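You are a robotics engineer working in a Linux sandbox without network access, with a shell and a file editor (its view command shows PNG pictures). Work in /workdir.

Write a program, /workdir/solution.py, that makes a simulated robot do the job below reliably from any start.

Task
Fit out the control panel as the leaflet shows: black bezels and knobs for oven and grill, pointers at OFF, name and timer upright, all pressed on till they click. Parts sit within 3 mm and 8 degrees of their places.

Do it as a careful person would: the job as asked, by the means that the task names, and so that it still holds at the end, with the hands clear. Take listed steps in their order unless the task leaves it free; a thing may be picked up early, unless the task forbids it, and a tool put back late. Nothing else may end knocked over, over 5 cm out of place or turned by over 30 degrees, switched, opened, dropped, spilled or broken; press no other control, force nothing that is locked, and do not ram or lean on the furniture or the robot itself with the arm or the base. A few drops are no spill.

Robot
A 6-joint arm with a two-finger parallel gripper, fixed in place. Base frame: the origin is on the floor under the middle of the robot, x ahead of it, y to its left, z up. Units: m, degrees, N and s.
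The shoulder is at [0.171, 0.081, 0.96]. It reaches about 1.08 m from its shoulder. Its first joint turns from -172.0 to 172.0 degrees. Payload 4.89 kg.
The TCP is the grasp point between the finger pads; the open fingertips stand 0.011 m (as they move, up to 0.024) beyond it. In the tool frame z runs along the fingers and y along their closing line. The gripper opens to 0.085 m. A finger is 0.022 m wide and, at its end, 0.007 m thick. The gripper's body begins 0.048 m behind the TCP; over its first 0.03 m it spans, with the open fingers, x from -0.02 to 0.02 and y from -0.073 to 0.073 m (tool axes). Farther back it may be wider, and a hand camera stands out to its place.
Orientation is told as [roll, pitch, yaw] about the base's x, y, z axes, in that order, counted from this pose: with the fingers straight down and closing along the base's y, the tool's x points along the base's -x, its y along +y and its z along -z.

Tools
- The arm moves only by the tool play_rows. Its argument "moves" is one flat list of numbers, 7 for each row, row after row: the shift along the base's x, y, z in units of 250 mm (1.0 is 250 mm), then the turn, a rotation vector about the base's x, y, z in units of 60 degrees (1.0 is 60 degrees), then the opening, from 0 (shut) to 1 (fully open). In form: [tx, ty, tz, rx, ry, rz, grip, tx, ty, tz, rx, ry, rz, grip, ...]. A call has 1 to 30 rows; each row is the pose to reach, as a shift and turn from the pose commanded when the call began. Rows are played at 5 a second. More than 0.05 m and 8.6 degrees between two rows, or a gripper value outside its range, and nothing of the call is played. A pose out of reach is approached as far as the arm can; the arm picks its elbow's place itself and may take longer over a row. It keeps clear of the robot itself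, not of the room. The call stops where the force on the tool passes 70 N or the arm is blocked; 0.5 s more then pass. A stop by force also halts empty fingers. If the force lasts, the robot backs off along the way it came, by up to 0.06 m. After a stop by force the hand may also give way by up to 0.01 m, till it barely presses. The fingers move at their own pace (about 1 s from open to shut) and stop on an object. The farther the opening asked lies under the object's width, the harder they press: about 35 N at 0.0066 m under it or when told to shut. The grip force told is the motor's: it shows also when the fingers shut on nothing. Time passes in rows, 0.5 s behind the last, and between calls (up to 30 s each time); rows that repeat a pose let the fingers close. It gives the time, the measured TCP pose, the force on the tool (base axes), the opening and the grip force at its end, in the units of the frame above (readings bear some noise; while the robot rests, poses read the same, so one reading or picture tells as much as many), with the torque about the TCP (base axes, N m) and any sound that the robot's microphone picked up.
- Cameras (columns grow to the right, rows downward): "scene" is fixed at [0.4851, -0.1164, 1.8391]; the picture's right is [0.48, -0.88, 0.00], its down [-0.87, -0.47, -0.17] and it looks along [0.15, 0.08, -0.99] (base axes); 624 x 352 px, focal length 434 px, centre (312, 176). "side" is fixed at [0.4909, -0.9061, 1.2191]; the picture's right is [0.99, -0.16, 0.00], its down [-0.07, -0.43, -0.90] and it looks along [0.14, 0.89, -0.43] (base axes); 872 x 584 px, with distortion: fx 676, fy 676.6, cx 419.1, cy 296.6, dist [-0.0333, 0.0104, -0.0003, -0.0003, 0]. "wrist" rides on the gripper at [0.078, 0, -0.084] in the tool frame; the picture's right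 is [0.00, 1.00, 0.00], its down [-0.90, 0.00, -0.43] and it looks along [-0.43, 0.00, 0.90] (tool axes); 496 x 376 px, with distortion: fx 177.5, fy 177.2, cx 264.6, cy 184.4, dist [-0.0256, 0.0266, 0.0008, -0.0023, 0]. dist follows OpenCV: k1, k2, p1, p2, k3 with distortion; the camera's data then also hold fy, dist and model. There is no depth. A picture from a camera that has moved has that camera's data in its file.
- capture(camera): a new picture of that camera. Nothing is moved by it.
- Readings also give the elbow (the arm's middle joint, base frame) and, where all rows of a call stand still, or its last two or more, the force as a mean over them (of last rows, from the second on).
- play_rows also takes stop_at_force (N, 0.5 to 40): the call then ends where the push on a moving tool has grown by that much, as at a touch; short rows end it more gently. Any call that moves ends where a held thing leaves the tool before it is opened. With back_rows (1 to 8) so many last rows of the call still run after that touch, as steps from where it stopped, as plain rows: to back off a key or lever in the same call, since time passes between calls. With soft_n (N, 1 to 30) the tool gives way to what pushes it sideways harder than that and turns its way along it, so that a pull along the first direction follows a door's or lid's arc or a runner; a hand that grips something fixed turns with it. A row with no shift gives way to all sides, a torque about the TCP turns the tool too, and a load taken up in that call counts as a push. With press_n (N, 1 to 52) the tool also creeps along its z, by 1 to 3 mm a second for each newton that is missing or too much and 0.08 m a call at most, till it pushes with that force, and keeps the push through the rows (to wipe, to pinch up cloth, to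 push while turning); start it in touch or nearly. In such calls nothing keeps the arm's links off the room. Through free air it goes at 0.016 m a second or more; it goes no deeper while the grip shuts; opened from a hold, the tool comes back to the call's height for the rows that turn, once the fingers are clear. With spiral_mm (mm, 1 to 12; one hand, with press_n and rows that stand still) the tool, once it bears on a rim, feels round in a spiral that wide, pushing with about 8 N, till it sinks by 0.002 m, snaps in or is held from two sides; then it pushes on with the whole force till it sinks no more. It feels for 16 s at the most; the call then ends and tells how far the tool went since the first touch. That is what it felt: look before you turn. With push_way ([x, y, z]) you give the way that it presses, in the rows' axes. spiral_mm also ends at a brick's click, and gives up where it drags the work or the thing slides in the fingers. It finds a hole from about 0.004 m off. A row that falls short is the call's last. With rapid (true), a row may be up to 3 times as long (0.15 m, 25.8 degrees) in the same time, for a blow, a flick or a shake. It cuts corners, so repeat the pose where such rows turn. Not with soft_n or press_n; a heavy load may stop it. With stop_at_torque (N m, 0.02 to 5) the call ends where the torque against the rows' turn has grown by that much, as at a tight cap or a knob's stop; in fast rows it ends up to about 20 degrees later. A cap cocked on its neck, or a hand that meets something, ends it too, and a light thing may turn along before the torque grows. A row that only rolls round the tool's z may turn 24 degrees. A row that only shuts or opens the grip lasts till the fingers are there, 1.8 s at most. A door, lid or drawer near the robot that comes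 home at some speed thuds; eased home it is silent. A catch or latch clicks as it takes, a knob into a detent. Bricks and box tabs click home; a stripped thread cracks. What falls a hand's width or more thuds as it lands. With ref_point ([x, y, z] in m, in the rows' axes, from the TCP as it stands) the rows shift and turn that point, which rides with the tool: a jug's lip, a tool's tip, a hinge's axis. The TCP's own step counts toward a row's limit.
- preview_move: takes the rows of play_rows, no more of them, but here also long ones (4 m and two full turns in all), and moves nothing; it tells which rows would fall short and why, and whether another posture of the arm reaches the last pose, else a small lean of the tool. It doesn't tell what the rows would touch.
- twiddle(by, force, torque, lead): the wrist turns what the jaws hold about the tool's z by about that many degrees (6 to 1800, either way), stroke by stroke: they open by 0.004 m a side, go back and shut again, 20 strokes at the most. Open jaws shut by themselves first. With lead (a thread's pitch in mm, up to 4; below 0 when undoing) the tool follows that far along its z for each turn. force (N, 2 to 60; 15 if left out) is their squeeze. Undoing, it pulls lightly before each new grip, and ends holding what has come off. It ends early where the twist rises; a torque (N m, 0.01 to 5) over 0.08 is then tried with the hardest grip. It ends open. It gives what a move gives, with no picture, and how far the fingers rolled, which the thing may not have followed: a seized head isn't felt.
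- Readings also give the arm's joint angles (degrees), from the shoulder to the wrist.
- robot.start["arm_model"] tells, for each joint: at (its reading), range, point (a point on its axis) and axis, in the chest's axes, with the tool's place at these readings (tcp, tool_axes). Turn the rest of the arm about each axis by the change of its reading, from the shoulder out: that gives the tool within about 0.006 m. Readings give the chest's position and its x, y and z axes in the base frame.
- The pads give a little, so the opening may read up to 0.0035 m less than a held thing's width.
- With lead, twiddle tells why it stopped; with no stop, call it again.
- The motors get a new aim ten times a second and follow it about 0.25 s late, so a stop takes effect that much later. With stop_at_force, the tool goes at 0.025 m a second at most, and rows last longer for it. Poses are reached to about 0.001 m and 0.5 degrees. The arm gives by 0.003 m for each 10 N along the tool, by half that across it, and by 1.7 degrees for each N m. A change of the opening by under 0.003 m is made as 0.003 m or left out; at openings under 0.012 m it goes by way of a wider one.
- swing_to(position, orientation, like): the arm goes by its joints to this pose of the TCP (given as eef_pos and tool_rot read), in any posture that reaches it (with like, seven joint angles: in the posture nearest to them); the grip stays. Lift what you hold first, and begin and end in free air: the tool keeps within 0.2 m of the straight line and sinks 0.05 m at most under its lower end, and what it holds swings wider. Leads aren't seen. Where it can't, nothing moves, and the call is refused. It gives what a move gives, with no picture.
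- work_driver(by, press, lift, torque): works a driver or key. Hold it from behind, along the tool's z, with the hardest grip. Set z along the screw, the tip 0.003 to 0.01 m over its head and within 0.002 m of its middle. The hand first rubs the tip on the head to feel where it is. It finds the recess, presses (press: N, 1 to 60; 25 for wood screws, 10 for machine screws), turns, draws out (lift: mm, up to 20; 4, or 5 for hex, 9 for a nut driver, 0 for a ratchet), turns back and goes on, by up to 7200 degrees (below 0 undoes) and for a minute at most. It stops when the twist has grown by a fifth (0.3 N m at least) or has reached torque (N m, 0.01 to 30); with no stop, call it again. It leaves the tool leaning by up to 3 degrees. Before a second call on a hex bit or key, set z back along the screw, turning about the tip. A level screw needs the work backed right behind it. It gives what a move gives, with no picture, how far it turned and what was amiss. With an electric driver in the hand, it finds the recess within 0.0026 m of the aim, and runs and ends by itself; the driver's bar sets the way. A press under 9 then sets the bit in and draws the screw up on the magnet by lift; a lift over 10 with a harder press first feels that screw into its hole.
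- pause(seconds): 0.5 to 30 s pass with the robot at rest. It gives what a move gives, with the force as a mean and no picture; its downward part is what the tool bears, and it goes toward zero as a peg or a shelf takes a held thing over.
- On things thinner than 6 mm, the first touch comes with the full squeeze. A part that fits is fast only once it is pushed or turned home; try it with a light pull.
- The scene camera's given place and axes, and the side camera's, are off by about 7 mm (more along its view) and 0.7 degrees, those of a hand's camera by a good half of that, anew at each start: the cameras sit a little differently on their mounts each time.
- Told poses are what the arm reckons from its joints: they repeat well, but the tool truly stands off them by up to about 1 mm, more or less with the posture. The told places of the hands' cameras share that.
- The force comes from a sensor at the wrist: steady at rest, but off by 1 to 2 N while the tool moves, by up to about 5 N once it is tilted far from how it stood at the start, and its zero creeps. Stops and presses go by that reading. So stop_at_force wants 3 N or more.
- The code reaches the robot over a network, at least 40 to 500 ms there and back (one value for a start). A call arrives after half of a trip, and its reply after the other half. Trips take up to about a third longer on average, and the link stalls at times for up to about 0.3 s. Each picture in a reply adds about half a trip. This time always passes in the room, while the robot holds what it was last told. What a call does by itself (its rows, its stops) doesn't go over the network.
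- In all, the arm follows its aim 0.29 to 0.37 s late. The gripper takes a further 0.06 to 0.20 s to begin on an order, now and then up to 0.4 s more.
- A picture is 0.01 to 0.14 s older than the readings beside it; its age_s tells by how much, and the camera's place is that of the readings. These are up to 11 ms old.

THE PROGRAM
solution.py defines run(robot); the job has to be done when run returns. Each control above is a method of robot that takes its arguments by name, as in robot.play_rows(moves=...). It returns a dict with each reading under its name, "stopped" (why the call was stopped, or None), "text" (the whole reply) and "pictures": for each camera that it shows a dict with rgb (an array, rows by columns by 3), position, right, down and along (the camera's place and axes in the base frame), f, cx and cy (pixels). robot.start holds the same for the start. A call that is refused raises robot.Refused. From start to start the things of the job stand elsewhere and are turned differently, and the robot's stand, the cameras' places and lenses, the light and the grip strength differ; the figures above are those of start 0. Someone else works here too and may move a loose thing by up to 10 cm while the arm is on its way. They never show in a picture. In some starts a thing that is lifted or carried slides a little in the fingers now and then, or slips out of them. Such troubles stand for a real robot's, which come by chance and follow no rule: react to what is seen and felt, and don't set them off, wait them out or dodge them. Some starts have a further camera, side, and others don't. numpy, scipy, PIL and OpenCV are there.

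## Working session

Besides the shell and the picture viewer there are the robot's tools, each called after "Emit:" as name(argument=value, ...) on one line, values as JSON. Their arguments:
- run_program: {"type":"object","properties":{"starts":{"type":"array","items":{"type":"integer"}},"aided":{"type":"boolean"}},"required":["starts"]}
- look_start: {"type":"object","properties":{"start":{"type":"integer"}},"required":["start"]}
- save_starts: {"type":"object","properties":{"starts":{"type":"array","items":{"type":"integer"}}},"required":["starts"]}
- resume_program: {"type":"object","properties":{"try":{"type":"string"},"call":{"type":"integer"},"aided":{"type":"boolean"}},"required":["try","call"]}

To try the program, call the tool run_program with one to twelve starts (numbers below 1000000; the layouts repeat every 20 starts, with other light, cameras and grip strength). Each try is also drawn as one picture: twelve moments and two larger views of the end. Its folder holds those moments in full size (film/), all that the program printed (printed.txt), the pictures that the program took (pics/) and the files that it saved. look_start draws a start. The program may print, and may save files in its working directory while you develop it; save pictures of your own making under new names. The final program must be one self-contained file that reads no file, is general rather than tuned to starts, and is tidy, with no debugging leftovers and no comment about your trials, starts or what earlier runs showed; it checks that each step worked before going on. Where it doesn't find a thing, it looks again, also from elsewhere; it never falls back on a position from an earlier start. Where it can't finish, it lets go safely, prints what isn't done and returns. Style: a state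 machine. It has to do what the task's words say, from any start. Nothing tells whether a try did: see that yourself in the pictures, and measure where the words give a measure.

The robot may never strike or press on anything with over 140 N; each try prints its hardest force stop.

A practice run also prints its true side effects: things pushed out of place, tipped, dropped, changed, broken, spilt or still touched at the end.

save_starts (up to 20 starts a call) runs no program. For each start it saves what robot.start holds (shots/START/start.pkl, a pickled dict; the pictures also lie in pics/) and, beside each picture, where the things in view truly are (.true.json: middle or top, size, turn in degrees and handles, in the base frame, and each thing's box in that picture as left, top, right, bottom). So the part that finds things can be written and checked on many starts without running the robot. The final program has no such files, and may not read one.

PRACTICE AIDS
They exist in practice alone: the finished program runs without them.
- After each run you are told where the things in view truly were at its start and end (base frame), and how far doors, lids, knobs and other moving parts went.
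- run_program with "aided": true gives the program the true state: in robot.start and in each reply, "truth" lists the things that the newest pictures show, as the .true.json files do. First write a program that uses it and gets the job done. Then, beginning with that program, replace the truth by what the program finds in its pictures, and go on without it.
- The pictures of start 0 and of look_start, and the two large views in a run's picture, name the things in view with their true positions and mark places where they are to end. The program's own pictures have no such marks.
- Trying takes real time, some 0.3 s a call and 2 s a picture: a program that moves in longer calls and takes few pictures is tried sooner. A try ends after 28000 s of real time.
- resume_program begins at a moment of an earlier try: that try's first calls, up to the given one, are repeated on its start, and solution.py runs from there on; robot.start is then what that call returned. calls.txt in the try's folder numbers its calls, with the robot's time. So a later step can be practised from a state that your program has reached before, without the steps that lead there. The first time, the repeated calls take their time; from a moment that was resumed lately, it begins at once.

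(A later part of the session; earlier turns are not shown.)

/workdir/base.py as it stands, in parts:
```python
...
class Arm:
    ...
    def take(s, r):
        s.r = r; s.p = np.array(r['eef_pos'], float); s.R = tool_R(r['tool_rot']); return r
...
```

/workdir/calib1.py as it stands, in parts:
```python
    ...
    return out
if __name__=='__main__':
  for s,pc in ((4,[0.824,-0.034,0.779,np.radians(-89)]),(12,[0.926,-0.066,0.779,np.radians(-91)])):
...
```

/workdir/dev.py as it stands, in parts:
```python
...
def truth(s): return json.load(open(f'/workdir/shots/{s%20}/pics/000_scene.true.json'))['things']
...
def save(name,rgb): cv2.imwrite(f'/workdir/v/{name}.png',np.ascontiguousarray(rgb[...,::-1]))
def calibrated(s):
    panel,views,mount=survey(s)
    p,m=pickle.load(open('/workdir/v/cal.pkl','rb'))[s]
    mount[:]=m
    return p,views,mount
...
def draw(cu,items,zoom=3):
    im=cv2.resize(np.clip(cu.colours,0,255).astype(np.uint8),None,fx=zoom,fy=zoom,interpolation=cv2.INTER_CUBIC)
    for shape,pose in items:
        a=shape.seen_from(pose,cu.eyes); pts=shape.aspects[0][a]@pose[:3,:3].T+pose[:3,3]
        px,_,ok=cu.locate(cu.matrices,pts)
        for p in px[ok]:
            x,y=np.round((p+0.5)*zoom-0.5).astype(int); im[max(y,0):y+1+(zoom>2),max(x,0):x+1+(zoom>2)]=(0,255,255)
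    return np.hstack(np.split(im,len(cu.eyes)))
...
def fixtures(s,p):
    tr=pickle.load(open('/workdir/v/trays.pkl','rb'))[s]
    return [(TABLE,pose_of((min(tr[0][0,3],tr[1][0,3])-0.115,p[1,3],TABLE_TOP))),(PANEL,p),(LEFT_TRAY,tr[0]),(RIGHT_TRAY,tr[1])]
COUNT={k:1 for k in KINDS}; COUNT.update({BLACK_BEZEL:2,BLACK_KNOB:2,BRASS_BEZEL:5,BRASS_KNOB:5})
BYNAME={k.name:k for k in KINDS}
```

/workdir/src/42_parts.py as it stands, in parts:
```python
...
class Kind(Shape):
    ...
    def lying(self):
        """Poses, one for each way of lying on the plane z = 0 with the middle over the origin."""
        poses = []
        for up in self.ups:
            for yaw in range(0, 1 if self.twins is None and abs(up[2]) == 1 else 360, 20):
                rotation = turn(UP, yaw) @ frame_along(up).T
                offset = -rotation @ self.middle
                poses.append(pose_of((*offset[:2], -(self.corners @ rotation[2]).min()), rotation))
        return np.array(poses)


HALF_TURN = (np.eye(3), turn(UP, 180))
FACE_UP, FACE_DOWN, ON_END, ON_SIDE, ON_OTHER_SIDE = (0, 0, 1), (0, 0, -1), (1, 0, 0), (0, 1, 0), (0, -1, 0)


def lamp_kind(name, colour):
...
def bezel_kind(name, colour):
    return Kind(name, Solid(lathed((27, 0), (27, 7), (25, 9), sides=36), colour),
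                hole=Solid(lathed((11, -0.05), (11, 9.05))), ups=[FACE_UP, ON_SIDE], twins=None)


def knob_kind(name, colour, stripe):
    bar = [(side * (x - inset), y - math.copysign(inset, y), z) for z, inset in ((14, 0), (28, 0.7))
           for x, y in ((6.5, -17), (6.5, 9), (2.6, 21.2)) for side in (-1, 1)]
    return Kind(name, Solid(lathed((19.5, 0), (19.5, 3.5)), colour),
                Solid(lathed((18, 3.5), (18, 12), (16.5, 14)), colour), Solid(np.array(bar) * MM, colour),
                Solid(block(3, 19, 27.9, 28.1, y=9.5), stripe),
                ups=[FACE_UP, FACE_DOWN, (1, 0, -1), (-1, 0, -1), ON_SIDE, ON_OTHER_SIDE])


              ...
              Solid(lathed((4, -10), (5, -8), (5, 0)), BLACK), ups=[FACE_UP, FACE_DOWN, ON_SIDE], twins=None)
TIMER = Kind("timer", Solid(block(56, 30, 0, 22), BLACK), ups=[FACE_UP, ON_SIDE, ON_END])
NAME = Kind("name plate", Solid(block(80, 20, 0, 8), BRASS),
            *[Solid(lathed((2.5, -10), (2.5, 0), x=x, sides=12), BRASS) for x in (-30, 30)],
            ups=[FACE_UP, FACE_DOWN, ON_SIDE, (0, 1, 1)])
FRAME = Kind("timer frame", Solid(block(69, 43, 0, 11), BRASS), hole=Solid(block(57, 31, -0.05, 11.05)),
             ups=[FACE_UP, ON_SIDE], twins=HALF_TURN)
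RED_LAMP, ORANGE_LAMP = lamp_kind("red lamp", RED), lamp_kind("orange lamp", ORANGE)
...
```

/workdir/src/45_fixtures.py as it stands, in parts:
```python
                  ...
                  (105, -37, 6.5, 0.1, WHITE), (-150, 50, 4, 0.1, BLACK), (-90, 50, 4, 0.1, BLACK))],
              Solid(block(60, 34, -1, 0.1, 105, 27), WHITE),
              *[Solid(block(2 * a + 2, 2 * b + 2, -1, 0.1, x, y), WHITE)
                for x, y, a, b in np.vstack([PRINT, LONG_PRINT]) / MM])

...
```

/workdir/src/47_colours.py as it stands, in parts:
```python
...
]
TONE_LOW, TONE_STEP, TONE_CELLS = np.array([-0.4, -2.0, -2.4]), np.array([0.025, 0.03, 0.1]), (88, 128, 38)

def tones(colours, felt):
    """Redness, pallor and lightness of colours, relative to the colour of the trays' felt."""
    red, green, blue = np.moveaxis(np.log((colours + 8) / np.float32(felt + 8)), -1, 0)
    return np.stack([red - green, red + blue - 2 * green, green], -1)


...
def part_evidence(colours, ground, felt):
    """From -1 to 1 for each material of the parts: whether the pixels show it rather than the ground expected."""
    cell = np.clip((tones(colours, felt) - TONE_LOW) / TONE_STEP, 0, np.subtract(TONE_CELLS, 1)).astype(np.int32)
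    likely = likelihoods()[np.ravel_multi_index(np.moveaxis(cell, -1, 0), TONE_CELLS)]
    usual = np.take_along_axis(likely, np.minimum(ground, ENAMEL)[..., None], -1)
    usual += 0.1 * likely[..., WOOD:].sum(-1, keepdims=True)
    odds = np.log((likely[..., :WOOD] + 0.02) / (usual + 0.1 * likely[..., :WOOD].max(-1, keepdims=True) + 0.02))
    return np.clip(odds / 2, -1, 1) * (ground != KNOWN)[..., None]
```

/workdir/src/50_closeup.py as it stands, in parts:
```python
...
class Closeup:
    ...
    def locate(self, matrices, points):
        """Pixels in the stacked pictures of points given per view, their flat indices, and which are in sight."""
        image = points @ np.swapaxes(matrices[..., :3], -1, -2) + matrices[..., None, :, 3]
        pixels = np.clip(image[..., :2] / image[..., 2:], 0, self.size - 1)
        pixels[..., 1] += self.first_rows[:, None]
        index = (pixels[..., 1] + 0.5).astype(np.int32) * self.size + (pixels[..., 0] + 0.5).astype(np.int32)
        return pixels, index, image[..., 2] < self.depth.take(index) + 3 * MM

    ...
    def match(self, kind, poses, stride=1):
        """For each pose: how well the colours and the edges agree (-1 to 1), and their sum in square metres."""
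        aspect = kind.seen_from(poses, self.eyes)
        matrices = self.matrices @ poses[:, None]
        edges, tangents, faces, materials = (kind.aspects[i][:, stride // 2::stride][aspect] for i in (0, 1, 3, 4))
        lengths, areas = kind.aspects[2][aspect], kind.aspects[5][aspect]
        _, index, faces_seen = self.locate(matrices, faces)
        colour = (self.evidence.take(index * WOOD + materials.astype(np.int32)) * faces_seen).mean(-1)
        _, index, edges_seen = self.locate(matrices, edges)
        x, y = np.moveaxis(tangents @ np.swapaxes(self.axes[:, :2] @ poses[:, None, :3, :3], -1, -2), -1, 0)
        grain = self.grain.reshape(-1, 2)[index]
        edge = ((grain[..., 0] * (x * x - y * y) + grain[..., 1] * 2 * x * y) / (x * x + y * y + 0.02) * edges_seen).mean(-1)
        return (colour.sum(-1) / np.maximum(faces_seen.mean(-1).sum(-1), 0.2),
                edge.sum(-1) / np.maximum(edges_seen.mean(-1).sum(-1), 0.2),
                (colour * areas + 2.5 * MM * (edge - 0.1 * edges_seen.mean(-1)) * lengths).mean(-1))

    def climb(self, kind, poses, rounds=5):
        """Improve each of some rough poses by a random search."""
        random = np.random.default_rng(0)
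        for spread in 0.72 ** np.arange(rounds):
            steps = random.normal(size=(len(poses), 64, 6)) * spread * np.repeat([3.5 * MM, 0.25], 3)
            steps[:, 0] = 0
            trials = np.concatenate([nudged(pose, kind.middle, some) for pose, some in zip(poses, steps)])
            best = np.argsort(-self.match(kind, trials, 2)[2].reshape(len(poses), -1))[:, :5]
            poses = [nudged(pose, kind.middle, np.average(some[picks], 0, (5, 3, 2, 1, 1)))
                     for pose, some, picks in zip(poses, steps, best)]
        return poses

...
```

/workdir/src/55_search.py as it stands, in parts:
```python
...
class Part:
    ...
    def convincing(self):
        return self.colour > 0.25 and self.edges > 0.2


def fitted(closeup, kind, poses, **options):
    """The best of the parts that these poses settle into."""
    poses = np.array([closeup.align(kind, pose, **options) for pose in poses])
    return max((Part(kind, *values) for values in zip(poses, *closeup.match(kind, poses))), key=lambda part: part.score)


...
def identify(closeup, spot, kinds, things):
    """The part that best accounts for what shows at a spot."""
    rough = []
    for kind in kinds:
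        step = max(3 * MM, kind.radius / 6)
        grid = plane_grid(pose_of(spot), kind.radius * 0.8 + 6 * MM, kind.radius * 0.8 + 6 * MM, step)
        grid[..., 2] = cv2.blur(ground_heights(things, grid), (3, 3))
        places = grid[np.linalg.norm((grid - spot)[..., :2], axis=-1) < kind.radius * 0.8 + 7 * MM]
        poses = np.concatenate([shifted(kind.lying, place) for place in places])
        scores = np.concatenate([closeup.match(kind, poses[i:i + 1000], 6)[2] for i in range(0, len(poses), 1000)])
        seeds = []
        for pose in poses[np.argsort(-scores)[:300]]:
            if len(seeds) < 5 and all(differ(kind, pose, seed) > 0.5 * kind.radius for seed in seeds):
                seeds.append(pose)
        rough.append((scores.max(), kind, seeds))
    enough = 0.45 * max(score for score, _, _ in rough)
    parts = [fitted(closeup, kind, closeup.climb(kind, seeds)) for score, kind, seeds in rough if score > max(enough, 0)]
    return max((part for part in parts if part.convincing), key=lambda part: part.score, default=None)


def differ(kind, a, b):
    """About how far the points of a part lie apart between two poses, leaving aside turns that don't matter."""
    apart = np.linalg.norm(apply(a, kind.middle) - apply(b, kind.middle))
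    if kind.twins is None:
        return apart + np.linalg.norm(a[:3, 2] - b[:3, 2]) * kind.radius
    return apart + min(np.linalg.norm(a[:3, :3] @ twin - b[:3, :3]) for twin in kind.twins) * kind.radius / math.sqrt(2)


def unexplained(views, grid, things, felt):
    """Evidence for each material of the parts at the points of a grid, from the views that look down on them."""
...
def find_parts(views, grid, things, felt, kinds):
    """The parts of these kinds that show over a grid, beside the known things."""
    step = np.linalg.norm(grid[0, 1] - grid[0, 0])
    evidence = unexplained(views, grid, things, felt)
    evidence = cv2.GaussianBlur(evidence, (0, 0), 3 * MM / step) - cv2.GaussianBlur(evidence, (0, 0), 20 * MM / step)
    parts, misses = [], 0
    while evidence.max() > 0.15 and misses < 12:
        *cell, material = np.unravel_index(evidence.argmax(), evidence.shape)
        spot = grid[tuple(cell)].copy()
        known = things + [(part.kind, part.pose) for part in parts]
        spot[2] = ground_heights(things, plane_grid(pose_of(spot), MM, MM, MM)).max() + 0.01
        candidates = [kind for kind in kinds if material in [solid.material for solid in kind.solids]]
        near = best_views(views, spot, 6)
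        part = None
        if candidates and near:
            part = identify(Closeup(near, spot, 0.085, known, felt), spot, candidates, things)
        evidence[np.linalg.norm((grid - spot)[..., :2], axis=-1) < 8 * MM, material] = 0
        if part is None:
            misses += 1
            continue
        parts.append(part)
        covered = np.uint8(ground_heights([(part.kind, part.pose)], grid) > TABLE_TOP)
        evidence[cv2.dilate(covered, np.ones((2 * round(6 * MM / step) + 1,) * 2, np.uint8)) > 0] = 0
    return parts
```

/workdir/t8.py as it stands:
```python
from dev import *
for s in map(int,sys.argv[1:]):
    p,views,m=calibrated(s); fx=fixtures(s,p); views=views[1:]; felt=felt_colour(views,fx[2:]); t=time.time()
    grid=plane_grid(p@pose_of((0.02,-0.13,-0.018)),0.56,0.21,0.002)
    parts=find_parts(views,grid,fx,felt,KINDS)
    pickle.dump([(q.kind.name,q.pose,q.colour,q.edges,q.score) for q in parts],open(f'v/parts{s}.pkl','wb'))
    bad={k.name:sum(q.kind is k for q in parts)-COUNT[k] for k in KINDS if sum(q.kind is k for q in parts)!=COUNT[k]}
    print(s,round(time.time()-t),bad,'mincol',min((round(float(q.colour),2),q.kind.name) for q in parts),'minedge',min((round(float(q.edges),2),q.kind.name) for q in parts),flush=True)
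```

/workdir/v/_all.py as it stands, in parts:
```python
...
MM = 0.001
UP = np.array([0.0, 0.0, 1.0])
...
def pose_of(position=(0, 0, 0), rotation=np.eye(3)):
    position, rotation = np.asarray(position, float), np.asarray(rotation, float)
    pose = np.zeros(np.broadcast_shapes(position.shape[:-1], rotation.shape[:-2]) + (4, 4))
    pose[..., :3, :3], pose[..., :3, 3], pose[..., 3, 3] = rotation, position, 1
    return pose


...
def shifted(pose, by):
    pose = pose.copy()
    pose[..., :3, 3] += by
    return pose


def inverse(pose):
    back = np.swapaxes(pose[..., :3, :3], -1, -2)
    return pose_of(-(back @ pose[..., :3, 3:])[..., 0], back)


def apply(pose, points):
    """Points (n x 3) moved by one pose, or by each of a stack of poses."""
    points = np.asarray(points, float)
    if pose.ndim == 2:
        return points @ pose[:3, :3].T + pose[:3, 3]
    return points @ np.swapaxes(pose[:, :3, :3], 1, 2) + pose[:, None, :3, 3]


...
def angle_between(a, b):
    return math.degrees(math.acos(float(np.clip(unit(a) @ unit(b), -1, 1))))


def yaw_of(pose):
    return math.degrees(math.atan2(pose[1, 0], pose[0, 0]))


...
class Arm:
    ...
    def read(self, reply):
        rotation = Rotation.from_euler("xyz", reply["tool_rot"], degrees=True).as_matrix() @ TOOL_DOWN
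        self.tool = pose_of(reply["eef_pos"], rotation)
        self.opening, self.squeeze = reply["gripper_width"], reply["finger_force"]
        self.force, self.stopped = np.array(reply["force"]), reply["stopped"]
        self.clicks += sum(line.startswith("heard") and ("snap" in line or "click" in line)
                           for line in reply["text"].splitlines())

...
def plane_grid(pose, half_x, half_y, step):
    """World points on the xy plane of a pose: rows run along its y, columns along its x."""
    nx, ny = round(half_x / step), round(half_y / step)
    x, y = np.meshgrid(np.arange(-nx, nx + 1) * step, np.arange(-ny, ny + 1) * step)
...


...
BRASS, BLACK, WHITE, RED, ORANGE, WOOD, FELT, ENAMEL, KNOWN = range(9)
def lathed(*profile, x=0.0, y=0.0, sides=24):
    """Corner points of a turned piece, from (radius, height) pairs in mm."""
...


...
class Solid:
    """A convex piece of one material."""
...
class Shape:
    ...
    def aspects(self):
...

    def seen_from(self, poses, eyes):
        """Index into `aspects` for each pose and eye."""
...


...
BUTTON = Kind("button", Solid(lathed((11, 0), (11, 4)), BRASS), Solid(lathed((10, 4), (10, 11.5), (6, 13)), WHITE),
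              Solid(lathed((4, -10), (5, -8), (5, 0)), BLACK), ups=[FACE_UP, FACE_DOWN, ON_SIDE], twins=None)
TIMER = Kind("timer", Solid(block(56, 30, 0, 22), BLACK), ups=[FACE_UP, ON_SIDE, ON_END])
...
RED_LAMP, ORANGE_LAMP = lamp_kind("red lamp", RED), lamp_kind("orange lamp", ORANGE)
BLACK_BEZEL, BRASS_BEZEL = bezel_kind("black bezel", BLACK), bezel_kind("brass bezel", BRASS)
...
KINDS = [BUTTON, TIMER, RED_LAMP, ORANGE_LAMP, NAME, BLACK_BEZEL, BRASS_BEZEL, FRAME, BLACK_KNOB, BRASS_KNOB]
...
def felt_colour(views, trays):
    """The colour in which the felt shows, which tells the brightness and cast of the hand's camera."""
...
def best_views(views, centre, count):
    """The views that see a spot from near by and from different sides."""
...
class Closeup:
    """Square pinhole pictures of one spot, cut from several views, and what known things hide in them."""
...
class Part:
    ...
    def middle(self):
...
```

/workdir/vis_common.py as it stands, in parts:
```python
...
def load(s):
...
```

```bash
cd /workdir; export OMP_NUM_THREADS=1 OPENBLAS_NUM_THREADS=1; (python3 t8.py 1 2 3 5 6 7 8 9 10 > v/o1.txt & python3 t8.py 11 12 13 14 15 16 17 18 19 > v/o2.txt; wait); cat v/o1.txt v/o2.txt
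cat > t9.py <<'E'
from dev import *
def load_parts(s): return [Part(BYNAME[n],*r) for n,*r in pickle.load(open(f'/workdir/v/parts{s}.pkl','rb'))]
if __name__=='__main__':
  for s in range(20):
    parts=load_parts(s); out=[]
    for t in truth(s)[1:]:
        k=BYNAME[t['name'].replace('pointer ','').replace(' module','')]
        c=[q for q in parts if q.kind is k]
        if not c: out.append((k.name,'missing')); continue
        q=min(c,key=lambda q:np.linalg.norm(q.middle-t['centre']))
        d=np.linalg.norm(q.middle-t['centre'])*1000; tilt=angle_between(q.pose[:3,2],UP)
        dy=(yaw_of(q.pose)-t['yaw']+180)%360-180 if 'knob' in k.name else 0
        if k is TIMER: tilt=min(tilt,180-tilt)
        if d>3 or abs(tilt-t['tilt'])>4 or abs(dy)>5: out.append((k.name,round(d,1),round(tilt),t['tilt'],round(dy)))
    print(s,out)
E
python3 t9.py
```

```text
1 31 {} mincol (0.27, 'button') minedge (0.29, 'brass knob')
2 27 {} mincol (0.41, 'orange lamp') minedge (0.32, 'orange lamp')
3 26 {'button': 1} mincol (0.46, 'red lamp') minedge (0.33, 'button')
5 24 {'brass bezel': -2} mincol (0.36, 'orange lamp') minedge (0.37, 'black knob')
6 25 {'button': 2, 'red lamp': -1} mincol (0.34, 'button') minedge (0.43, 'button')
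7 30 {} mincol (0.45, 'red lamp') minedge (0.37, 'red lamp')
8 28 {'brass bezel': 1} mincol (0.32, 'brass bezel') minedge (0.28, 'brass bezel')
9 27 {} mincol (0.35, 'button') minedge (0.38, 'orange lamp')
10 29 {'button': 1, 'red lamp': -1, 'brass bezel': 1} mincol (0.39, 'button') minedge (0.21, 'brass bezel')
11 29 {'button': 1} mincol (0.27, 'red lamp') minedge (0.23, 'brass knob')
12 27 {} mincol (0.43, 'red lamp') minedge (0.3, 'orange lamp')
13 23 {} mincol (0.37, 'red lamp') minedge (0.41, 'orange lamp')
14 30 {} mincol (0.35, 'button') minedge (0.46, 'red lamp')
15 27 {} mincol (0.38, 'red lamp') minedge (0.47, 'red lamp')
16 26 {} mincol (0.47, 'brass knob') minedge (0.26, 'brass knob')
17 31 {} mincol (0.46, 'orange lamp') minedge (0.27, 'orange lamp')
18 34 {} mincol (0.44, 'orange lamp') minedge (0.39, 'black knob')
19 34 {} mincol (0.5, 'red lamp') minedge (0.39, 'red lamp')
0 [('brass bezel', np.float64(1.5), 18, 22, 0)]
1 [('brass knob', np.float64(13.5), 148, 34, 29)]
2 [('timer', np.float64(5.7), 66, 33, 0), ('black knob', np.float64(16.5), 158, 35, -155)]
3 [('black knob', np.float64(11.1), 149, 29, -1)]
4 []
5 [('brass bezel', np.float64(97.1), 2, 0, 0), ('brass bezel', np.float64(147.5), 2, 0, 0), ('black knob', np.float64(2.8), 23, 28, -169)]
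6 []
7 []
8 []
9 [('timer', np.float64(1.4), 7, 0, 0)]
10 []
11 [('brass knob', np.float64(13.7), 145, 33, 12)]
12 [('black knob', np.float64(10.8), 149, 33, -168)]
13 []
14 []
15 []
16 [('brass knob', np.float64(14.3), 153, 39, 123), ('brass knob', np.float64(14.9), 171, 33, 10)]
17 [('brass bezel', np.float64(1.9), 6, 0, 0), ('brass knob', np.float64(13.6), 176, 31, -31)]
18 [('timer', np.float64(2.0), 83, 90, 0), ('black knob', np.float64(16.9), 164, 34, -65)]
19 []
```

```bash
cd /workdir; cat >> dev.py <<'E'
def load_parts(s): return [Part(BYNAME[n],*r) for n,*r in pickle.load(open(f'/workdir/v/parts{s}.pkl','rb'))]
def gallery(items,nv=3,zoom=3,radius=None,cols=3,name='a'):
    cells=[]; cache={}
    for s,q in items:
        if s not in cache:
            p,views,m=calibrated(s); cache={s:(p,views[1:],fixtures(s,p))}
        p,views,fx=cache[s]
        cu=Closeup(best_views(views,q.middle,nv),q.middle,radius or q.kind.radius*1.5,fx,None)
        im=draw(cu,[(q.kind,q.pose)],zoom).copy(); im=np.pad(im,((0,0),(0,cu.size*zoom*nv-im.shape[1]+4),(0,0)))
        cv2.putText(im,f'{s} {q.kind.name} c{q.colour:.2f} e{q.edges:.2f} t{angle_between(q.pose[:3,2],UP):.0f} z{(q.middle[2]-.74)*1000:.1f}',(2,12),0,0.42,(255,255,255)); cells.append(im)
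    while len(cells)%cols: cells.append(0*cells[0])
    save(name,np.vstack([np.hstack(cells[i:i+cols]) for i in range(0,len(cells),cols)]))
E
python3 - <<'E'
from dev import *
gallery([(s,q) for s in range(20) for q in load_parts(s) if q.kind is BUTTON],radius=0.021,cols=4)
for s in (8,10):
    p=calibrated(s)[0]
    print([(np.round(apply(inverse(p),q.middle),3),round(float(q.colour),2),round(float(q.edges),2)) for q in load_parts(s) if q.kind is BRASS_BEZEL])
E
```

```text
[(array([-0.302, -0.234, -0.022]), 0.7, 0.77), (array([-0.397, -0.258, -0.022]), 0.63, 0.72), (array([-0.415, -0.134, -0.021]), 0.87, 0.63), (array([-0.51 , -0.296, -0.004]), 0.32, 0.28), (array([-0.05 , -0.232, -0.022]), 0.67, 0.74), (array([-0.134, -0.233, -0.022]), 0.68, 0.75)]
[(array([-0.422, -0.143, -0.022]), 0.83, 0.6), (array([-0.057, -0.241, -0.021]), 0.75, 0.73), (array([-0.309, -0.237, -0.021]), 0.73, 0.76), (array([-0.504, -0.295, -0.007]), 0.41, 0.21), (array([-0.425, -0.244, -0.022]), 0.49, 0.72), (array([-0.141, -0.205, -0.021]), 0.72, 0.74)]
```

View /workdir/v/a.png

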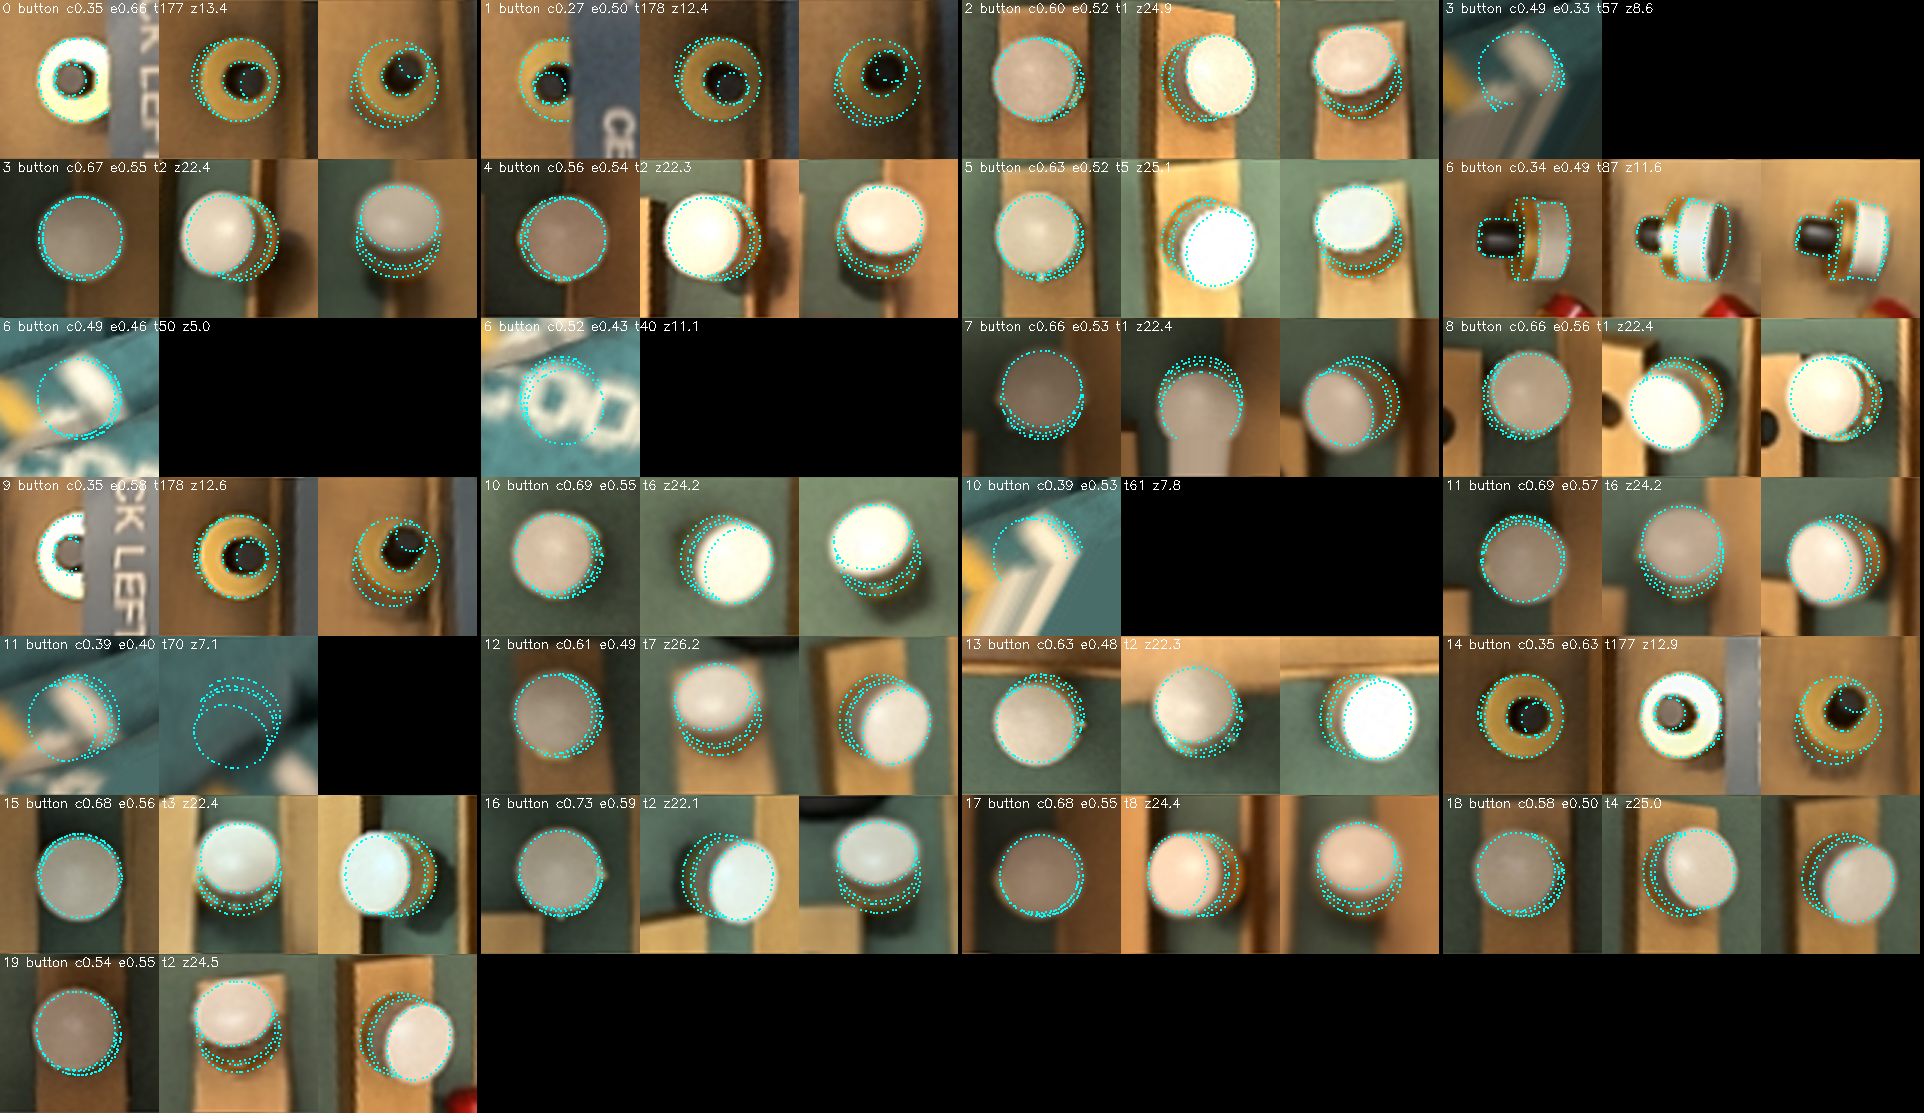

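```bash
cd /workdir; export OMP_NUM_THREADS=1 OPENBLAS_NUM_THREADS=1; python3 - <<'E'
s=open('/workdir/src/42_parts.py').read()
s=s.replace("else 360, 20):","else 360, 24):")
s=s.replace("ON_OTHER_SIDE = (0, 0, 1), (0, 0, -1), (1, 0, 0), (0, 1, 0), (0, -1, 0)\n","ON_OTHER_SIDE = (0, 0, 1), (0, 0, -1), (1, 0, 0), (0, 1, 0), (0, -1, 0)\nLEANING = [(0, 0.6, 1), (0.6, 0, 1), (0, -0.6, 1), (-0.6, 0, 1)]\n")
s=s.replace("hole=Solid(lathed((11, -0.05), (11, 9.05))), ups=[FACE_UP, ON_SIDE]","hole=Solid(lathed((11, -0.05), (11, 9.05))), ups=[FACE_UP, (0, 0.4, 1), ON_SIDE]")
s=s.replace("ups=[FACE_UP, FACE_DOWN, (1, 0, -1), (-1, 0, -1), ON_SIDE, ON_OTHER_SIDE])","ups=[FACE_UP, *LEANING, FACE_DOWN, (1, 0, -1), (-1, 0, -1)])")
s=s.replace("ups=[FACE_UP, ON_SIDE, ON_END])","ups=[FACE_UP, *LEANING[:2], ON_SIDE, ON_END])")
s=s.replace("ups=[FACE_UP, FACE_DOWN, ON_SIDE, (0, 1, 1)])","ups=[FACE_UP, LEANING[0], FACE_DOWN, ON_SIDE])")
s=s.replace("ups=[FACE_UP, ON_SIDE], twins=HALF_TURN","ups=[FACE_UP, LEANING[0], ON_SIDE], twins=HALF_TURN")
s=s.replace("FACE_UP, FACE_DOWN, ON_END, ON_SIDE, ON_OTHER_SIDE = (0, 0, 1), (0, 0, -1), (1, 0, 0), (0, 1, 0), (0, -1, 0)","FACE_UP, FACE_DOWN, ON_END, ON_SIDE = (0, 0, 1), (0, 0, -1), (1, 0, 0), (0, 1, 0)")
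open('/workdir/src/42_parts.py','w').write(s)
s=open('/workdir/src/55_search.py').read()
s=s.replace('''        seeds = []
        for pose in poses[np.argsort(-scores)[:300]]:
            if len(seeds) < 5 and all(differ(kind, pose, seed) > 0.5 * kind.radius for seed in seeds):
                seeds.append(pose)
''','''        best = scores.reshape(len(places), -1).argmax(0) * len(kind.lying) + np.arange(len(kind.lying))
        seeds = []
        for pose in poses[best[np.argsort(-scores[best])]]:
            if len(seeds) < 8 and all(differ(kind, pose, seed) > 0.6 * kind.radius for seed in seeds):
                seeds.append(pose)
''')
s=s.replace('''    evidence = unexplained(views, grid, things, felt)
    evidence = cv2.GaussianBlur(evidence, (0, 0), 3 * MM / step) - cv2.GaussianBlur(evidence, (0, 0), 20 * MM / step)
''','''    evidence = np.max([unexplained(views, grid + rise * UP, things, felt) for rise in (0.012, 0.028)], 0)
    evidence = cv2.GaussianBlur(evidence, (0, 0), 2.5 * MM / step) - cv2.GaussianBlur(evidence, (0, 0), 20 * MM / step)
    evidence[..., [RED, ORANGE]] *= 1.5
''')
s=s.replace("if candidates and near:","if candidates and len(near) >= 3:")
s=s.replace("return self.colour > 0.25 and self.edges > 0.2","return self.colour > 0.15 and self.edges > 0.25 and self.colour + self.edges > 0.62")
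open('/workdir/src/55_search.py','w').write(s)
E
sed -i 's/pose_of((0.02,-0.13,-0.018))/pose_of((0.02,-0.13,-0.038))/' t8.py
cat > all8.sh <<'E'
export OMP_NUM_THREADS=1 OPENBLAS_NUM_THREADS=1
(python3 t8.py 0 1 2 3 4 5 6 7 8 9 > v/o1.txt & python3 t8.py 10 11 12 13 14 15 16 17 18 19 > v/o2.txt; wait); cat v/o1.txt v/o2.txt; python3 t9.py | grep -v '\[\]' | sed 's/np.float64//g'
E
time bash all8.sh
```

```text
0 39 {'red lamp': -1} mincol (0.29, 'button') minedge (0.49, 'name plate')
1 30 {} mincol (0.27, 'button') minedge (0.36, 'red lamp')
2 31 {} mincol (0.41, 'orange lamp') minedge (0.33, 'orange lamp')
3 26 {} mincol (0.46, 'red lamp') minedge (0.35, 'black knob')
4 32 {} mincol (0.45, 'name plate') minedge (0.37, 'red lamp')
5 34 {'brass bezel': -2} mincol (0.46, 'orange lamp') minedge (0.36, 'red lamp')
6 19 {'timer': -1, 'red lamp': -1, 'black bezel': -2, 'brass bezel': -1, 'timer frame': -1, 'black knob': -1, 'brass knob': -1} mincol (0.31, 'button') minedge (0.48, 'button')
7 37 {} mincol (0.48, 'red lamp') minedge (0.37, 'red lamp')
8 29 {'brass bezel': -2} mincol (0.45, 'red lamp') minedge (0.41, 'red lamp')
9 32 {'brass bezel': -1} mincol (0.37, 'button') minedge (0.36, 'orange lamp')
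10 31 {'red lamp': -1, 'brass bezel': -1} mincol (0.49, 'brass knob') minedge (0.47, 'name plate')
11 29 {} mincol (0.28, 'red lamp') minedge (0.26, 'orange lamp')
12 37 {} mincol (0.47, 'orange lamp') minedge (0.3, 'orange lamp')
13 24 {} mincol (0.52, 'red lamp') minedge (0.45, 'orange lamp')
14 33 {} mincol (0.35, 'button') minedge (0.47, 'name plate')
15 40 {'brass knob': 1} mincol (0.26, 'brass bezel') minedge (0.35, 'brass knob')
16 30 {'brass bezel': -1} mincol (0.54, 'red lamp') minedge (0.3, 'brass knob')
17 38 {} mincol (0.46, 'red lamp') minedge (0.28, 'orange lamp')
18 39 {} mincol (0.45, 'orange lamp') minedge (0.38, 'red lamp')
19 37 {} mincol (0.49, 'red lamp') minedge (0.39, 'red lamp')
0 [('brass bezel', (1.0), 13, 22, 0)]
2 [('timer', (3.1), 34, 33, 0)]
3 [('black knob', (17.2), 164, 29, 158)]
5 [('brass bezel', (97.0), 1, 0, 0), ('brass bezel', (147.5), 1, 0, 0)]
6 [('brass bezel', (84.7), 1, 0, 0), ('black bezel', 'missing'), ('black bezel', 'missing'), ('timer', 'missing'), ('brass knob', (73.8), 1, 0, 61), ('black knob', (247.5), 1, 0, -63)]
7 [('timer', (2.4), 5, 0, 0)]
8 [('brass bezel', (168.5), 1, 0, 0), ('brass bezel', (252.5), 1, 0, 0)]
9 [('brass bezel', (105.2), 0, 0, 0)]
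10 [('brass bezel', (91.1), 1, 0, 0)]
12 [('black knob', (2.3), 37, 33, -16)]
14 [('timer', (1.9), 5, 0, 0)]
16 [('brass bezel', (114.4), 1, 0, 0), ('brass knob', (16.7), 176, 39, 11)]
17 [('timer', (1.7), 4, 0, 0)]
18 [('timer', (2.0), 83, 90, 0)]
real	5m39.745s
user	10m38.119s
sys	0m1.336s
```

```bash
cd /workdir; export OMP_NUM_THREADS=1 OPENBLAS_NUM_THREADS=1; python3 - <<'E'
s=open('/workdir/src/55_search.py').read()
s=s.replace('''        candidates = [kind for kind in kinds if material in [solid.material for solid in kind.solids]]
''','''        here = evidence[tuple(cell)]
        candidates = [kind for kind in kinds if max(here[solid.material] for solid in kind.solids) > 0.4 * here.max()]
''')
s=s.replace("evidence[np.linalg.norm((grid - spot)[..., :2], axis=-1) < 8 * MM, material] = 0","evidence[np.linalg.norm((grid - spot)[..., :2], axis=-1) < 10 * MM] = 0")
s=s.replace("*cell, material = np.unravel_index(evidence.argmax(), evidence.shape)\n        spot = grid[tuple(cell)].copy()","cell = np.unravel_index(evidence.argmax(), evidence.shape)[:2]\n        spot, here = grid[cell].copy(), evidence[cell].copy()").replace("        here = evidence[tuple(cell)]\n","")
s=s.replace("            misses += 1\n","            misses += len(near) >= 3\n")
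open('/workdir/src/55_search.py','w').write(s)
E
cat > t10.py <<'E'
import dev
from dev import *
s=int(sys.argv[1])
p,views,m=calibrated(s); fx=fixtures(s,p); views=views[1:]; felt=felt_colour(views,fx[2:]); t=time.time()
of=dev.fitted; oi=dev.identify; log=[]
def f(*a,**k):
    q=of(*a,**k); log.append(f'{q.kind.name} {q.colour:.2f} {q.edges:.2f} {q.score*1e6:.0f}'); return q
def i(cu,spot,kinds,th):
    log.clear(); r=oi(cu,spot,kinds,th)
    if r is None: print(np.round(apply(inverse(p),spot)[:2],3),len(cu.eyes),r and r.kind.name,log)
    return r
dev.fitted=f; dev.identify=i
grid=plane_grid(p@pose_of((0.02,-0.13,-0.038)),0.56,0.21,0.002)
import cProfile,pstats
pr=cProfile.Profile(); pr.enable()
parts=find_parts(views,grid,fx,felt,KINDS); pr.disable()
print(s,{k.name:sum(q.kind is k for q in parts)-COUNT[k] for k in KINDS if sum(q.kind is k for q in parts)!=COUNT[k]})
if len(sys.argv)>2: pstats.Stats(pr).sort_stats('cumtime').print_stats(18)
E
python3 t10.py 5 > v/o1.txt & python3 t10.py 0 p > v/o2.txt; wait; cat v/o1.txt v/o2.txt | cut -c1-170
```

```text
[0.58  0.054] 3 None ['button 0.12 0.12 54']
[0.58  0.014] 3 None ['timer frame -0.00 0.14 23', 'brass knob -0.06 0.14 -46']
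[0.58  0.044] 3 None ['button 0.05 0.19 61', 'black knob 0.05 0.07 49']
[0.572 0.038] 3 None ['black knob 0.05 0.11 66']
[0.58  0.026] 3 None ['timer frame -0.05 0.23 68', 'brass knob -0.08 0.13 -66']
[-0.45  -0.294] 4 None ['name plate 0.40 0.00 450', 'brass bezel 0.30 0.10 400', 'timer frame 0.16 0.29 396', 'brass knob 0.33 -0.01 276']
[-0.362 -0.304] 4 None ['button 0.14 0.13 65']
[-0.362 -0.294] 4 None ['button 0.15 0.11 67']
[-0.444 -0.302] 4 None ['name plate 0.41 0.00 426', 'brass bezel 0.33 0.06 375', 'timer frame 0.10 0.34 408', 'brass knob 0.35 -0.00 303']
[-0.268 -0.304] 5 None ['button 0.11 0.16 65']
[-0.368 -0.314] 4 None ['button 0.23 0.08 87']
[-0.266 -0.294] 5 None ['button 0.19 0.07 62']
5 {'brass bezel': -2}
[-0.15  -0.108] 6 None ['red lamp 0.21 0.38 141']
[0.112 0.044] 4 None []
[0.092 0.044] 6 None []
[0.082 0.044] 6 None []
[-0.408 -0.11 ] 5 None ['black knob -0.00 0.36 118']
[-0.26   0.026] 4 None []
[-0.14  -0.102] 6 None ['red lamp 0.24 0.37 146']
[0.122 0.044] 4 None []
[-0.124  0.018] 6 None []
[0.102 0.046] 5 None []
[-0.124 -0.06 ] 5 None []
[0.014 0.024] 6 None []
0 {'red lamp': -1}
         4726719 function calls (4726683 primitive calls) in 44.723 seconds

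   Ordered by: cumulative time
   List reduced from 264 to 18 due to restriction <18>

   ncalls  tottime  percall  cumtime  percall filename:lineno(function)
        1    0.035    0.035   44.723   44.723 /workdir/v/_all.py:922(find_parts)
       31    0.001    0.000   36.576    1.180 /workdir/t10.py:8(i)
       31    0.080    0.003   36.571    1.180 /workdir/v/_all.py:878(identify)
     1551    6.056    0.004   31.884    0.021 /workdir/v/_all.py:775(match)
     7755    4.062    0.001    9.310    0.001 /workdir/v/_all.py:779(<genexpr>)
    11294    7.778    0.001    9.049    0.001 /workdir/v/_all.py:753(locate)
   265804    7.905    0.000    7.905    0.000 {method 'reduce' of 'numpy.ufunc' objects}
    14435    0.481    0.000    7.738    0.001 /workdir/v/_all.py:461(cast)
    28120    2.630    0.000    7.183    0.000 /workdir/v/_all.py:422(span)
      482    0.705    0.001    6.341    0.013 /workdir/v/_all.py:611(render)
       10    0.014    0.001    5.248    0.525 /workdir/v/_all.py:509(aspects)
     4000    0.513    0.000    5.221    0.001 /workdir/v/_all.py:485(aspect)
       31    0.081    0.003    4.388    0.142 /workdir/v/_all.py:735(__init__)
     3599    2.264    0.001    4.145    0.001 /workdir/v/_all.py:513(seen_from)
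       32    0.001    0.000    3.559    0.111 /workdir/t10.py:6(f)
       32    0.002    0.000    3.558    0.111 /workdir/v/_all.py:866(fitted)
      256    0.196    0.001    3.522    0.014 /workdir/v/_all.py:827(align)
```

```bash
cd /workdir; export OMP_NUM_THREADS=1 OPENBLAS_NUM_THREADS=1; python3 - <<'E'
s=open('/workdir/src/50_closeup.py').read()
s=s.replace('''    def climb(''','''    def scan(self, kind, places):
        """For each way of lying, the pose at the place where its colours fit best, and how well they do."""
        centre = places.mean(0)
        poses = shifted(kind.lying, centre)
        aspect = kind.seen_from(poses, self.eyes)
        faces, materials, areas = kind.aspects[3][aspect, ::2], kind.aspects[4][aspect, ::2], kind.aspects[5][aspect]
        index = self.locate(self.matrices @ poses[:, None], faces)[1] * WOOD + materials.astype(np.int32)
        moves = self.locate(self.matrices, np.vstack([centre, places]))[1] * WOOD
        scores = np.array([(self.evidence.take(index + move[:, None], mode="clip").mean(-1) * areas).mean(-1)
                           for move in (moves[:, 1:] - moves[:, :1]).T])
        return shifted(kind.lying, places[scores.argmax(0)]), scores.max(0)

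    def climb(''')
s=s.replace("size=(len(poses), 64, 6)","size=(len(poses), 56, 6)").replace("self.match(kind, trials, 2)","self.match(kind, trials, 3)")
s=s.replace("(kind.aspects[i][:, stride // 2::stride][aspect] for","(kind.aspects[i][aspect, stride // 2::stride] for")
open('/workdir/src/50_closeup.py','w').write(s)
s=open('/workdir/src/55_search.py').read()
a=s.index("        poses = np.concatenate([shifted(kind.lying"); b=s.index("            if len(seeds) < 8")
s=s[:a]+'''        poses, scores = closeup.scan(kind, places)
        seeds = []
        for pose in poses[np.argsort(-closeup.match(kind, poses)[2])]:
'''+s[b:]
s=s.replace("misses < 12","misses < 25")
open('/workdir/src/55_search.py','w').write(s)
s=open('/workdir/src/45_fixtures.py').read()
s=s.replace("105, 27), WHITE)","105, 27))").replace("0.1, x, y), WHITE)\n                for x, y, a, b","0.1, x, y)) for x, y, a, b")
open('/workdir/src/45_fixtures.py','w').write(s)
s=open('/workdir/src/47_colours.py').read()
s=s.replace('''    cell = np.clip((tones(colours, felt) - TONE_LOW)''','''    tone = tones(colours, felt)
    glaring_wood = (ground == WOOD) & (colours[..., 0] > 250) & (colours[..., 2] < 180) & (tone[..., 2] < 0.62)
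    tone[colours.min(-1) > 235] = GLARE
    cell = np.clip((tone - TONE_LOW)''').replace("* (ground != KNOWN)[..., None]","* ((ground != KNOWN) & ~glaring_wood)[..., None]")
s=s.replace("TONE_LOW, TONE_STEP, TONE_CELLS =","GLARE = (0.1, 0.3, 0.9)\nTONE_LOW, TONE_STEP, TONE_CELLS =")
open('/workdir/src/47_colours.py','w').write(s)
E
python3 t10.py 5 > v/o1.txt & python3 t10.py 0 p > v/o2.txt; wait; cat v/o1.txt v/o2.txt | cut -c1-170 | grep -v '^$' | head -50
python3 - <<'E'
from dev import *
s=0
p,views,m=calibrated(s); fx=fixtures(s,p); views=views[1:]; felt=felt_colour(views,fx[2:])
spot=apply(p,[-0.146,-0.106,-0.03])
cu=Closeup(best_views(views,spot,6),spot,0.03,fx,felt)
ps,sc=cu.scan(RED_LAMP,np.array([spot-0.008*UP]))
q=fitted(cu,RED_LAMP,cu.climb(RED_LAMP,ps[np.argsort(-sc)[:6]])); print(q.colour,q.edges)
e=np.clip(cu.evidence.clip(0)@np.array([(255,220,0),(60,60,255),(255,255,255),(255,0,0),(255,0,255)]),0,255).astype(np.uint8)
e=np.hstack(np.split(cv2.resize(e,None,fx=3,fy=3),len(cu.eyes)))
save('a',np.vstack([draw(cu,[(q.kind,q.pose)]),e]))
E
```

```text
[0.58  0.054] 3 None ['button 0.05 0.16 46', 'black knob 0.03 0.16 44']
[0.58  0.014] 3 None ['brass knob -0.04 0.14 -7']
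[0.58  0.044] 3 None ['button 0.06 0.17 57', 'black knob 0.05 0.10 46']
[0.572 0.038] 3 None ['black knob 0.03 0.18 76']
[0.58  0.026] 3 None ['brass knob -0.09 0.20 -16']
[-0.362 -0.304] 4 None ['button 0.24 0.12 102']
[-0.362 -0.294] 4 None ['button 0.22 0.10 92']
[-0.268 -0.304] 5 None ['button 0.16 0.12 72']
[-0.368 -0.314] 4 None ['button 0.22 0.11 92']
[-0.266 -0.294] 5 None ['button 0.17 0.09 64']
[-0.276 -0.312] 5 None ['button 0.15 0.12 71']
[-0.268 -0.284] 5 None ['button 0.17 0.10 70']
[ 0.494 -0.302] 3 None ['black knob -0.00 0.14 24']
[ 0.3   -0.308] 5 None ['black knob -0.00 0.13 6']
[ 0.534 -0.016] 3 None ['black knob 0.06 0.12 100']
[ 0.52 -0.01] 4 None ['black knob 0.05 0.15 93']
[ 0.532 -0.026] 3 None ['black knob 0.04 0.17 109']
[0.186 0.046] 6 None []
[ 0.354 -0.156] 5 None []
[-0.296 -0.06 ] 5 None []
[0.52  0.008] 4 None ['timer 0.04 0.14 90', 'black knob 0.06 0.14 98']
[ 0.108 -0.316] 5 None ['timer 0.00 0.12 13']
[-0.412 -0.154] 5 None []
[ 0.298 -0.008] 5 None []
[ 0.296 -0.066] 4 None []
5 {}
[-0.408 -0.11 ] 5 None ['red lamp -0.00 0.20 19', 'orange lamp 0.00 0.21 20']
[ 0.368 -0.166] 5 None []
[-0.268  0.016] 4 None []
[ 0.416 -0.164] 4 None []
[0.296 0.074] 4 None []
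[-0.256 -0.03 ] 4 None []
[-0.126  0.016] 6 None []
[-0.298 -0.01 ] 5 None []
[-0.02  -0.158] 5 None []
[-0.112 -0.072] 6 None []
[-0.224 -0.072] 6 None []
[ 0.406 -0.164] 4 None []
[ 0.112 -0.04 ] 6 None []
[0.19  0.074] 6 None []
[-0.02  -0.172] 6 None []
[0.19  0.046] 5 None []
[-0.298  0.074] 5 None []
[-0.208 -0.072] 6 None []
[-0.298 -0.258] 5 None ['red lamp 0.01 0.08 -2', 'orange lamp -0.01 0.14 6']
[0.088 0.074] 6 None []
[-0.126 -0.074] 6 None []
[0.108 0.074] 6 None []
[-0.1   -0.072] 6 None []
[0.132 0.074] 4 None []
0.2130741079648336 0.38218336719754076
```

View /workdir/v/a.png

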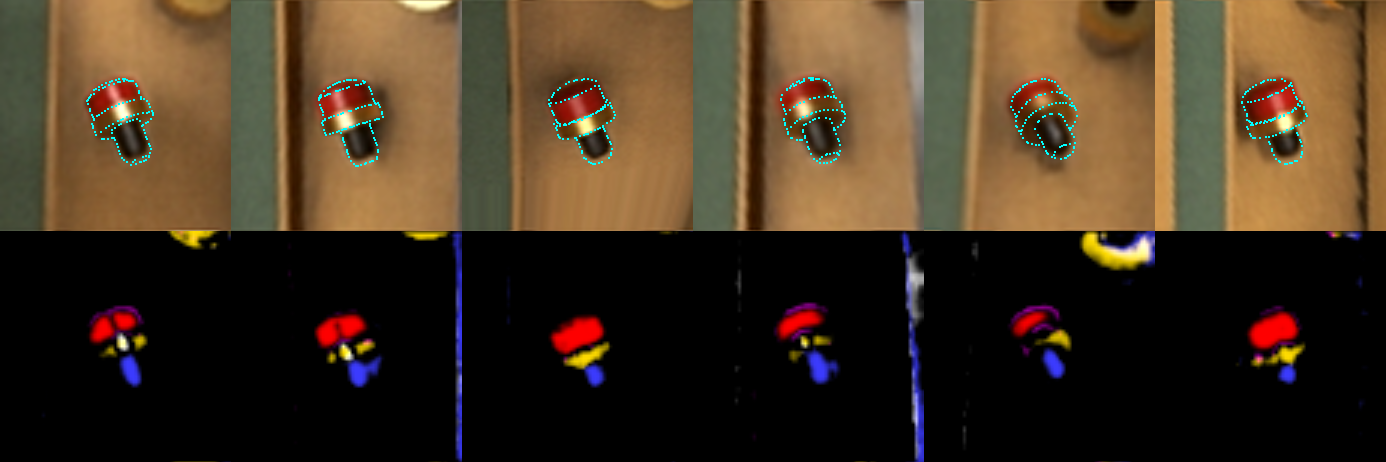

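```bash
cd /workdir; sed -i 's/self.colour + self.edges > 0.62/self.colour + self.edges > 0.55/' src/55_search.py; time bash all8.sh; python3 - <<'E'
from dev import *
gallery([(s,q) for s in range(20) for q in load_parts(s) if q.kind in (RED_LAMP,ORANGE_LAMP) and angle_between(q.pose[:3,2],UP)>4],radius=0.018,cols=4)
E
```

```text
0 29 {} mincol (0.24, 'red lamp') minedge (0.38, 'red lamp')
1 25 {} mincol (0.25, 'button') minedge (0.37, 'red lamp')
2 27 {'orange lamp': -1} mincol (0.41, 'brass bezel') minedge (0.42, 'timer')
3 25 {} mincol (0.48, 'red lamp') minedge (0.37, 'red lamp')
4 23 {} mincol (0.45, 'name plate') minedge (0.36, 'red lamp')
5 22 {} mincol (0.44, 'orange lamp') minedge (0.36, 'red lamp')
6 25 {'orange lamp': -1} mincol (0.21, 'red lamp') minedge (0.37, 'red lamp')
7 24 {} mincol (0.48, 'red lamp') minedge (0.37, 'red lamp')
8 26 {} mincol (0.45, 'red lamp') minedge (0.41, 'red lamp')
9 23 {} mincol (0.38, 'button') minedge (0.37, 'orange lamp')
10 27 {'red lamp': -1} mincol (0.47, 'orange lamp') minedge (0.47, 'name plate')
11 23 {} mincol (0.27, 'red lamp') minedge (0.27, 'orange lamp')
12 23 {} mincol (0.46, 'red lamp') minedge (0.3, 'orange lamp')
13 22 {'red lamp': -1, 'orange lamp': -1} mincol (0.62, 'button') minedge (0.48, 'button')
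14 24 {'red lamp': -1} mincol (0.35, 'button') minedge (0.49, 'name plate')
15 24 {'brass knob': 1} mincol (0.34, 'brass bezel') minedge (0.28, 'brass knob')
16 22 {'red lamp': -1} mincol (0.59, 'brass knob') minedge (0.35, 'orange lamp')
17 22 {} mincol (0.46, 'red lamp') minedge (0.27, 'orange lamp')
18 23 {} mincol (0.44, 'orange lamp') minedge (0.37, 'red lamp')
19 25 {} mincol (0.48, 'orange lamp') minedge (0.39, 'red lamp')
0 [('brass bezel', (0.9), 12, 22, 0)]
2 [('brass bezel', (3.4), 16, 23, 0), ('timer', (4.9), 34, 33, 0)]
3 [('timer', (1.4), 5, 0, 0)]
4 [('timer', (1.2), 9, 0, 0)]
9 [('timer', (1.3), 4, 0, 0)]
13 [('timer', (3.1), 4, 0, 0)]
14 [('timer', (1.8), 6, 0, 0)]
17 [('timer', (1.8), 4, 0, 0), ('brass knob', (1.8), 27, 31, 14)]
18 [('timer', (2.0), 83, 90, 0), ('black knob', (2.6), 29, 34, -6)]
real	4m10.299s
user	7m23.203s
sys	0m6.888s
```

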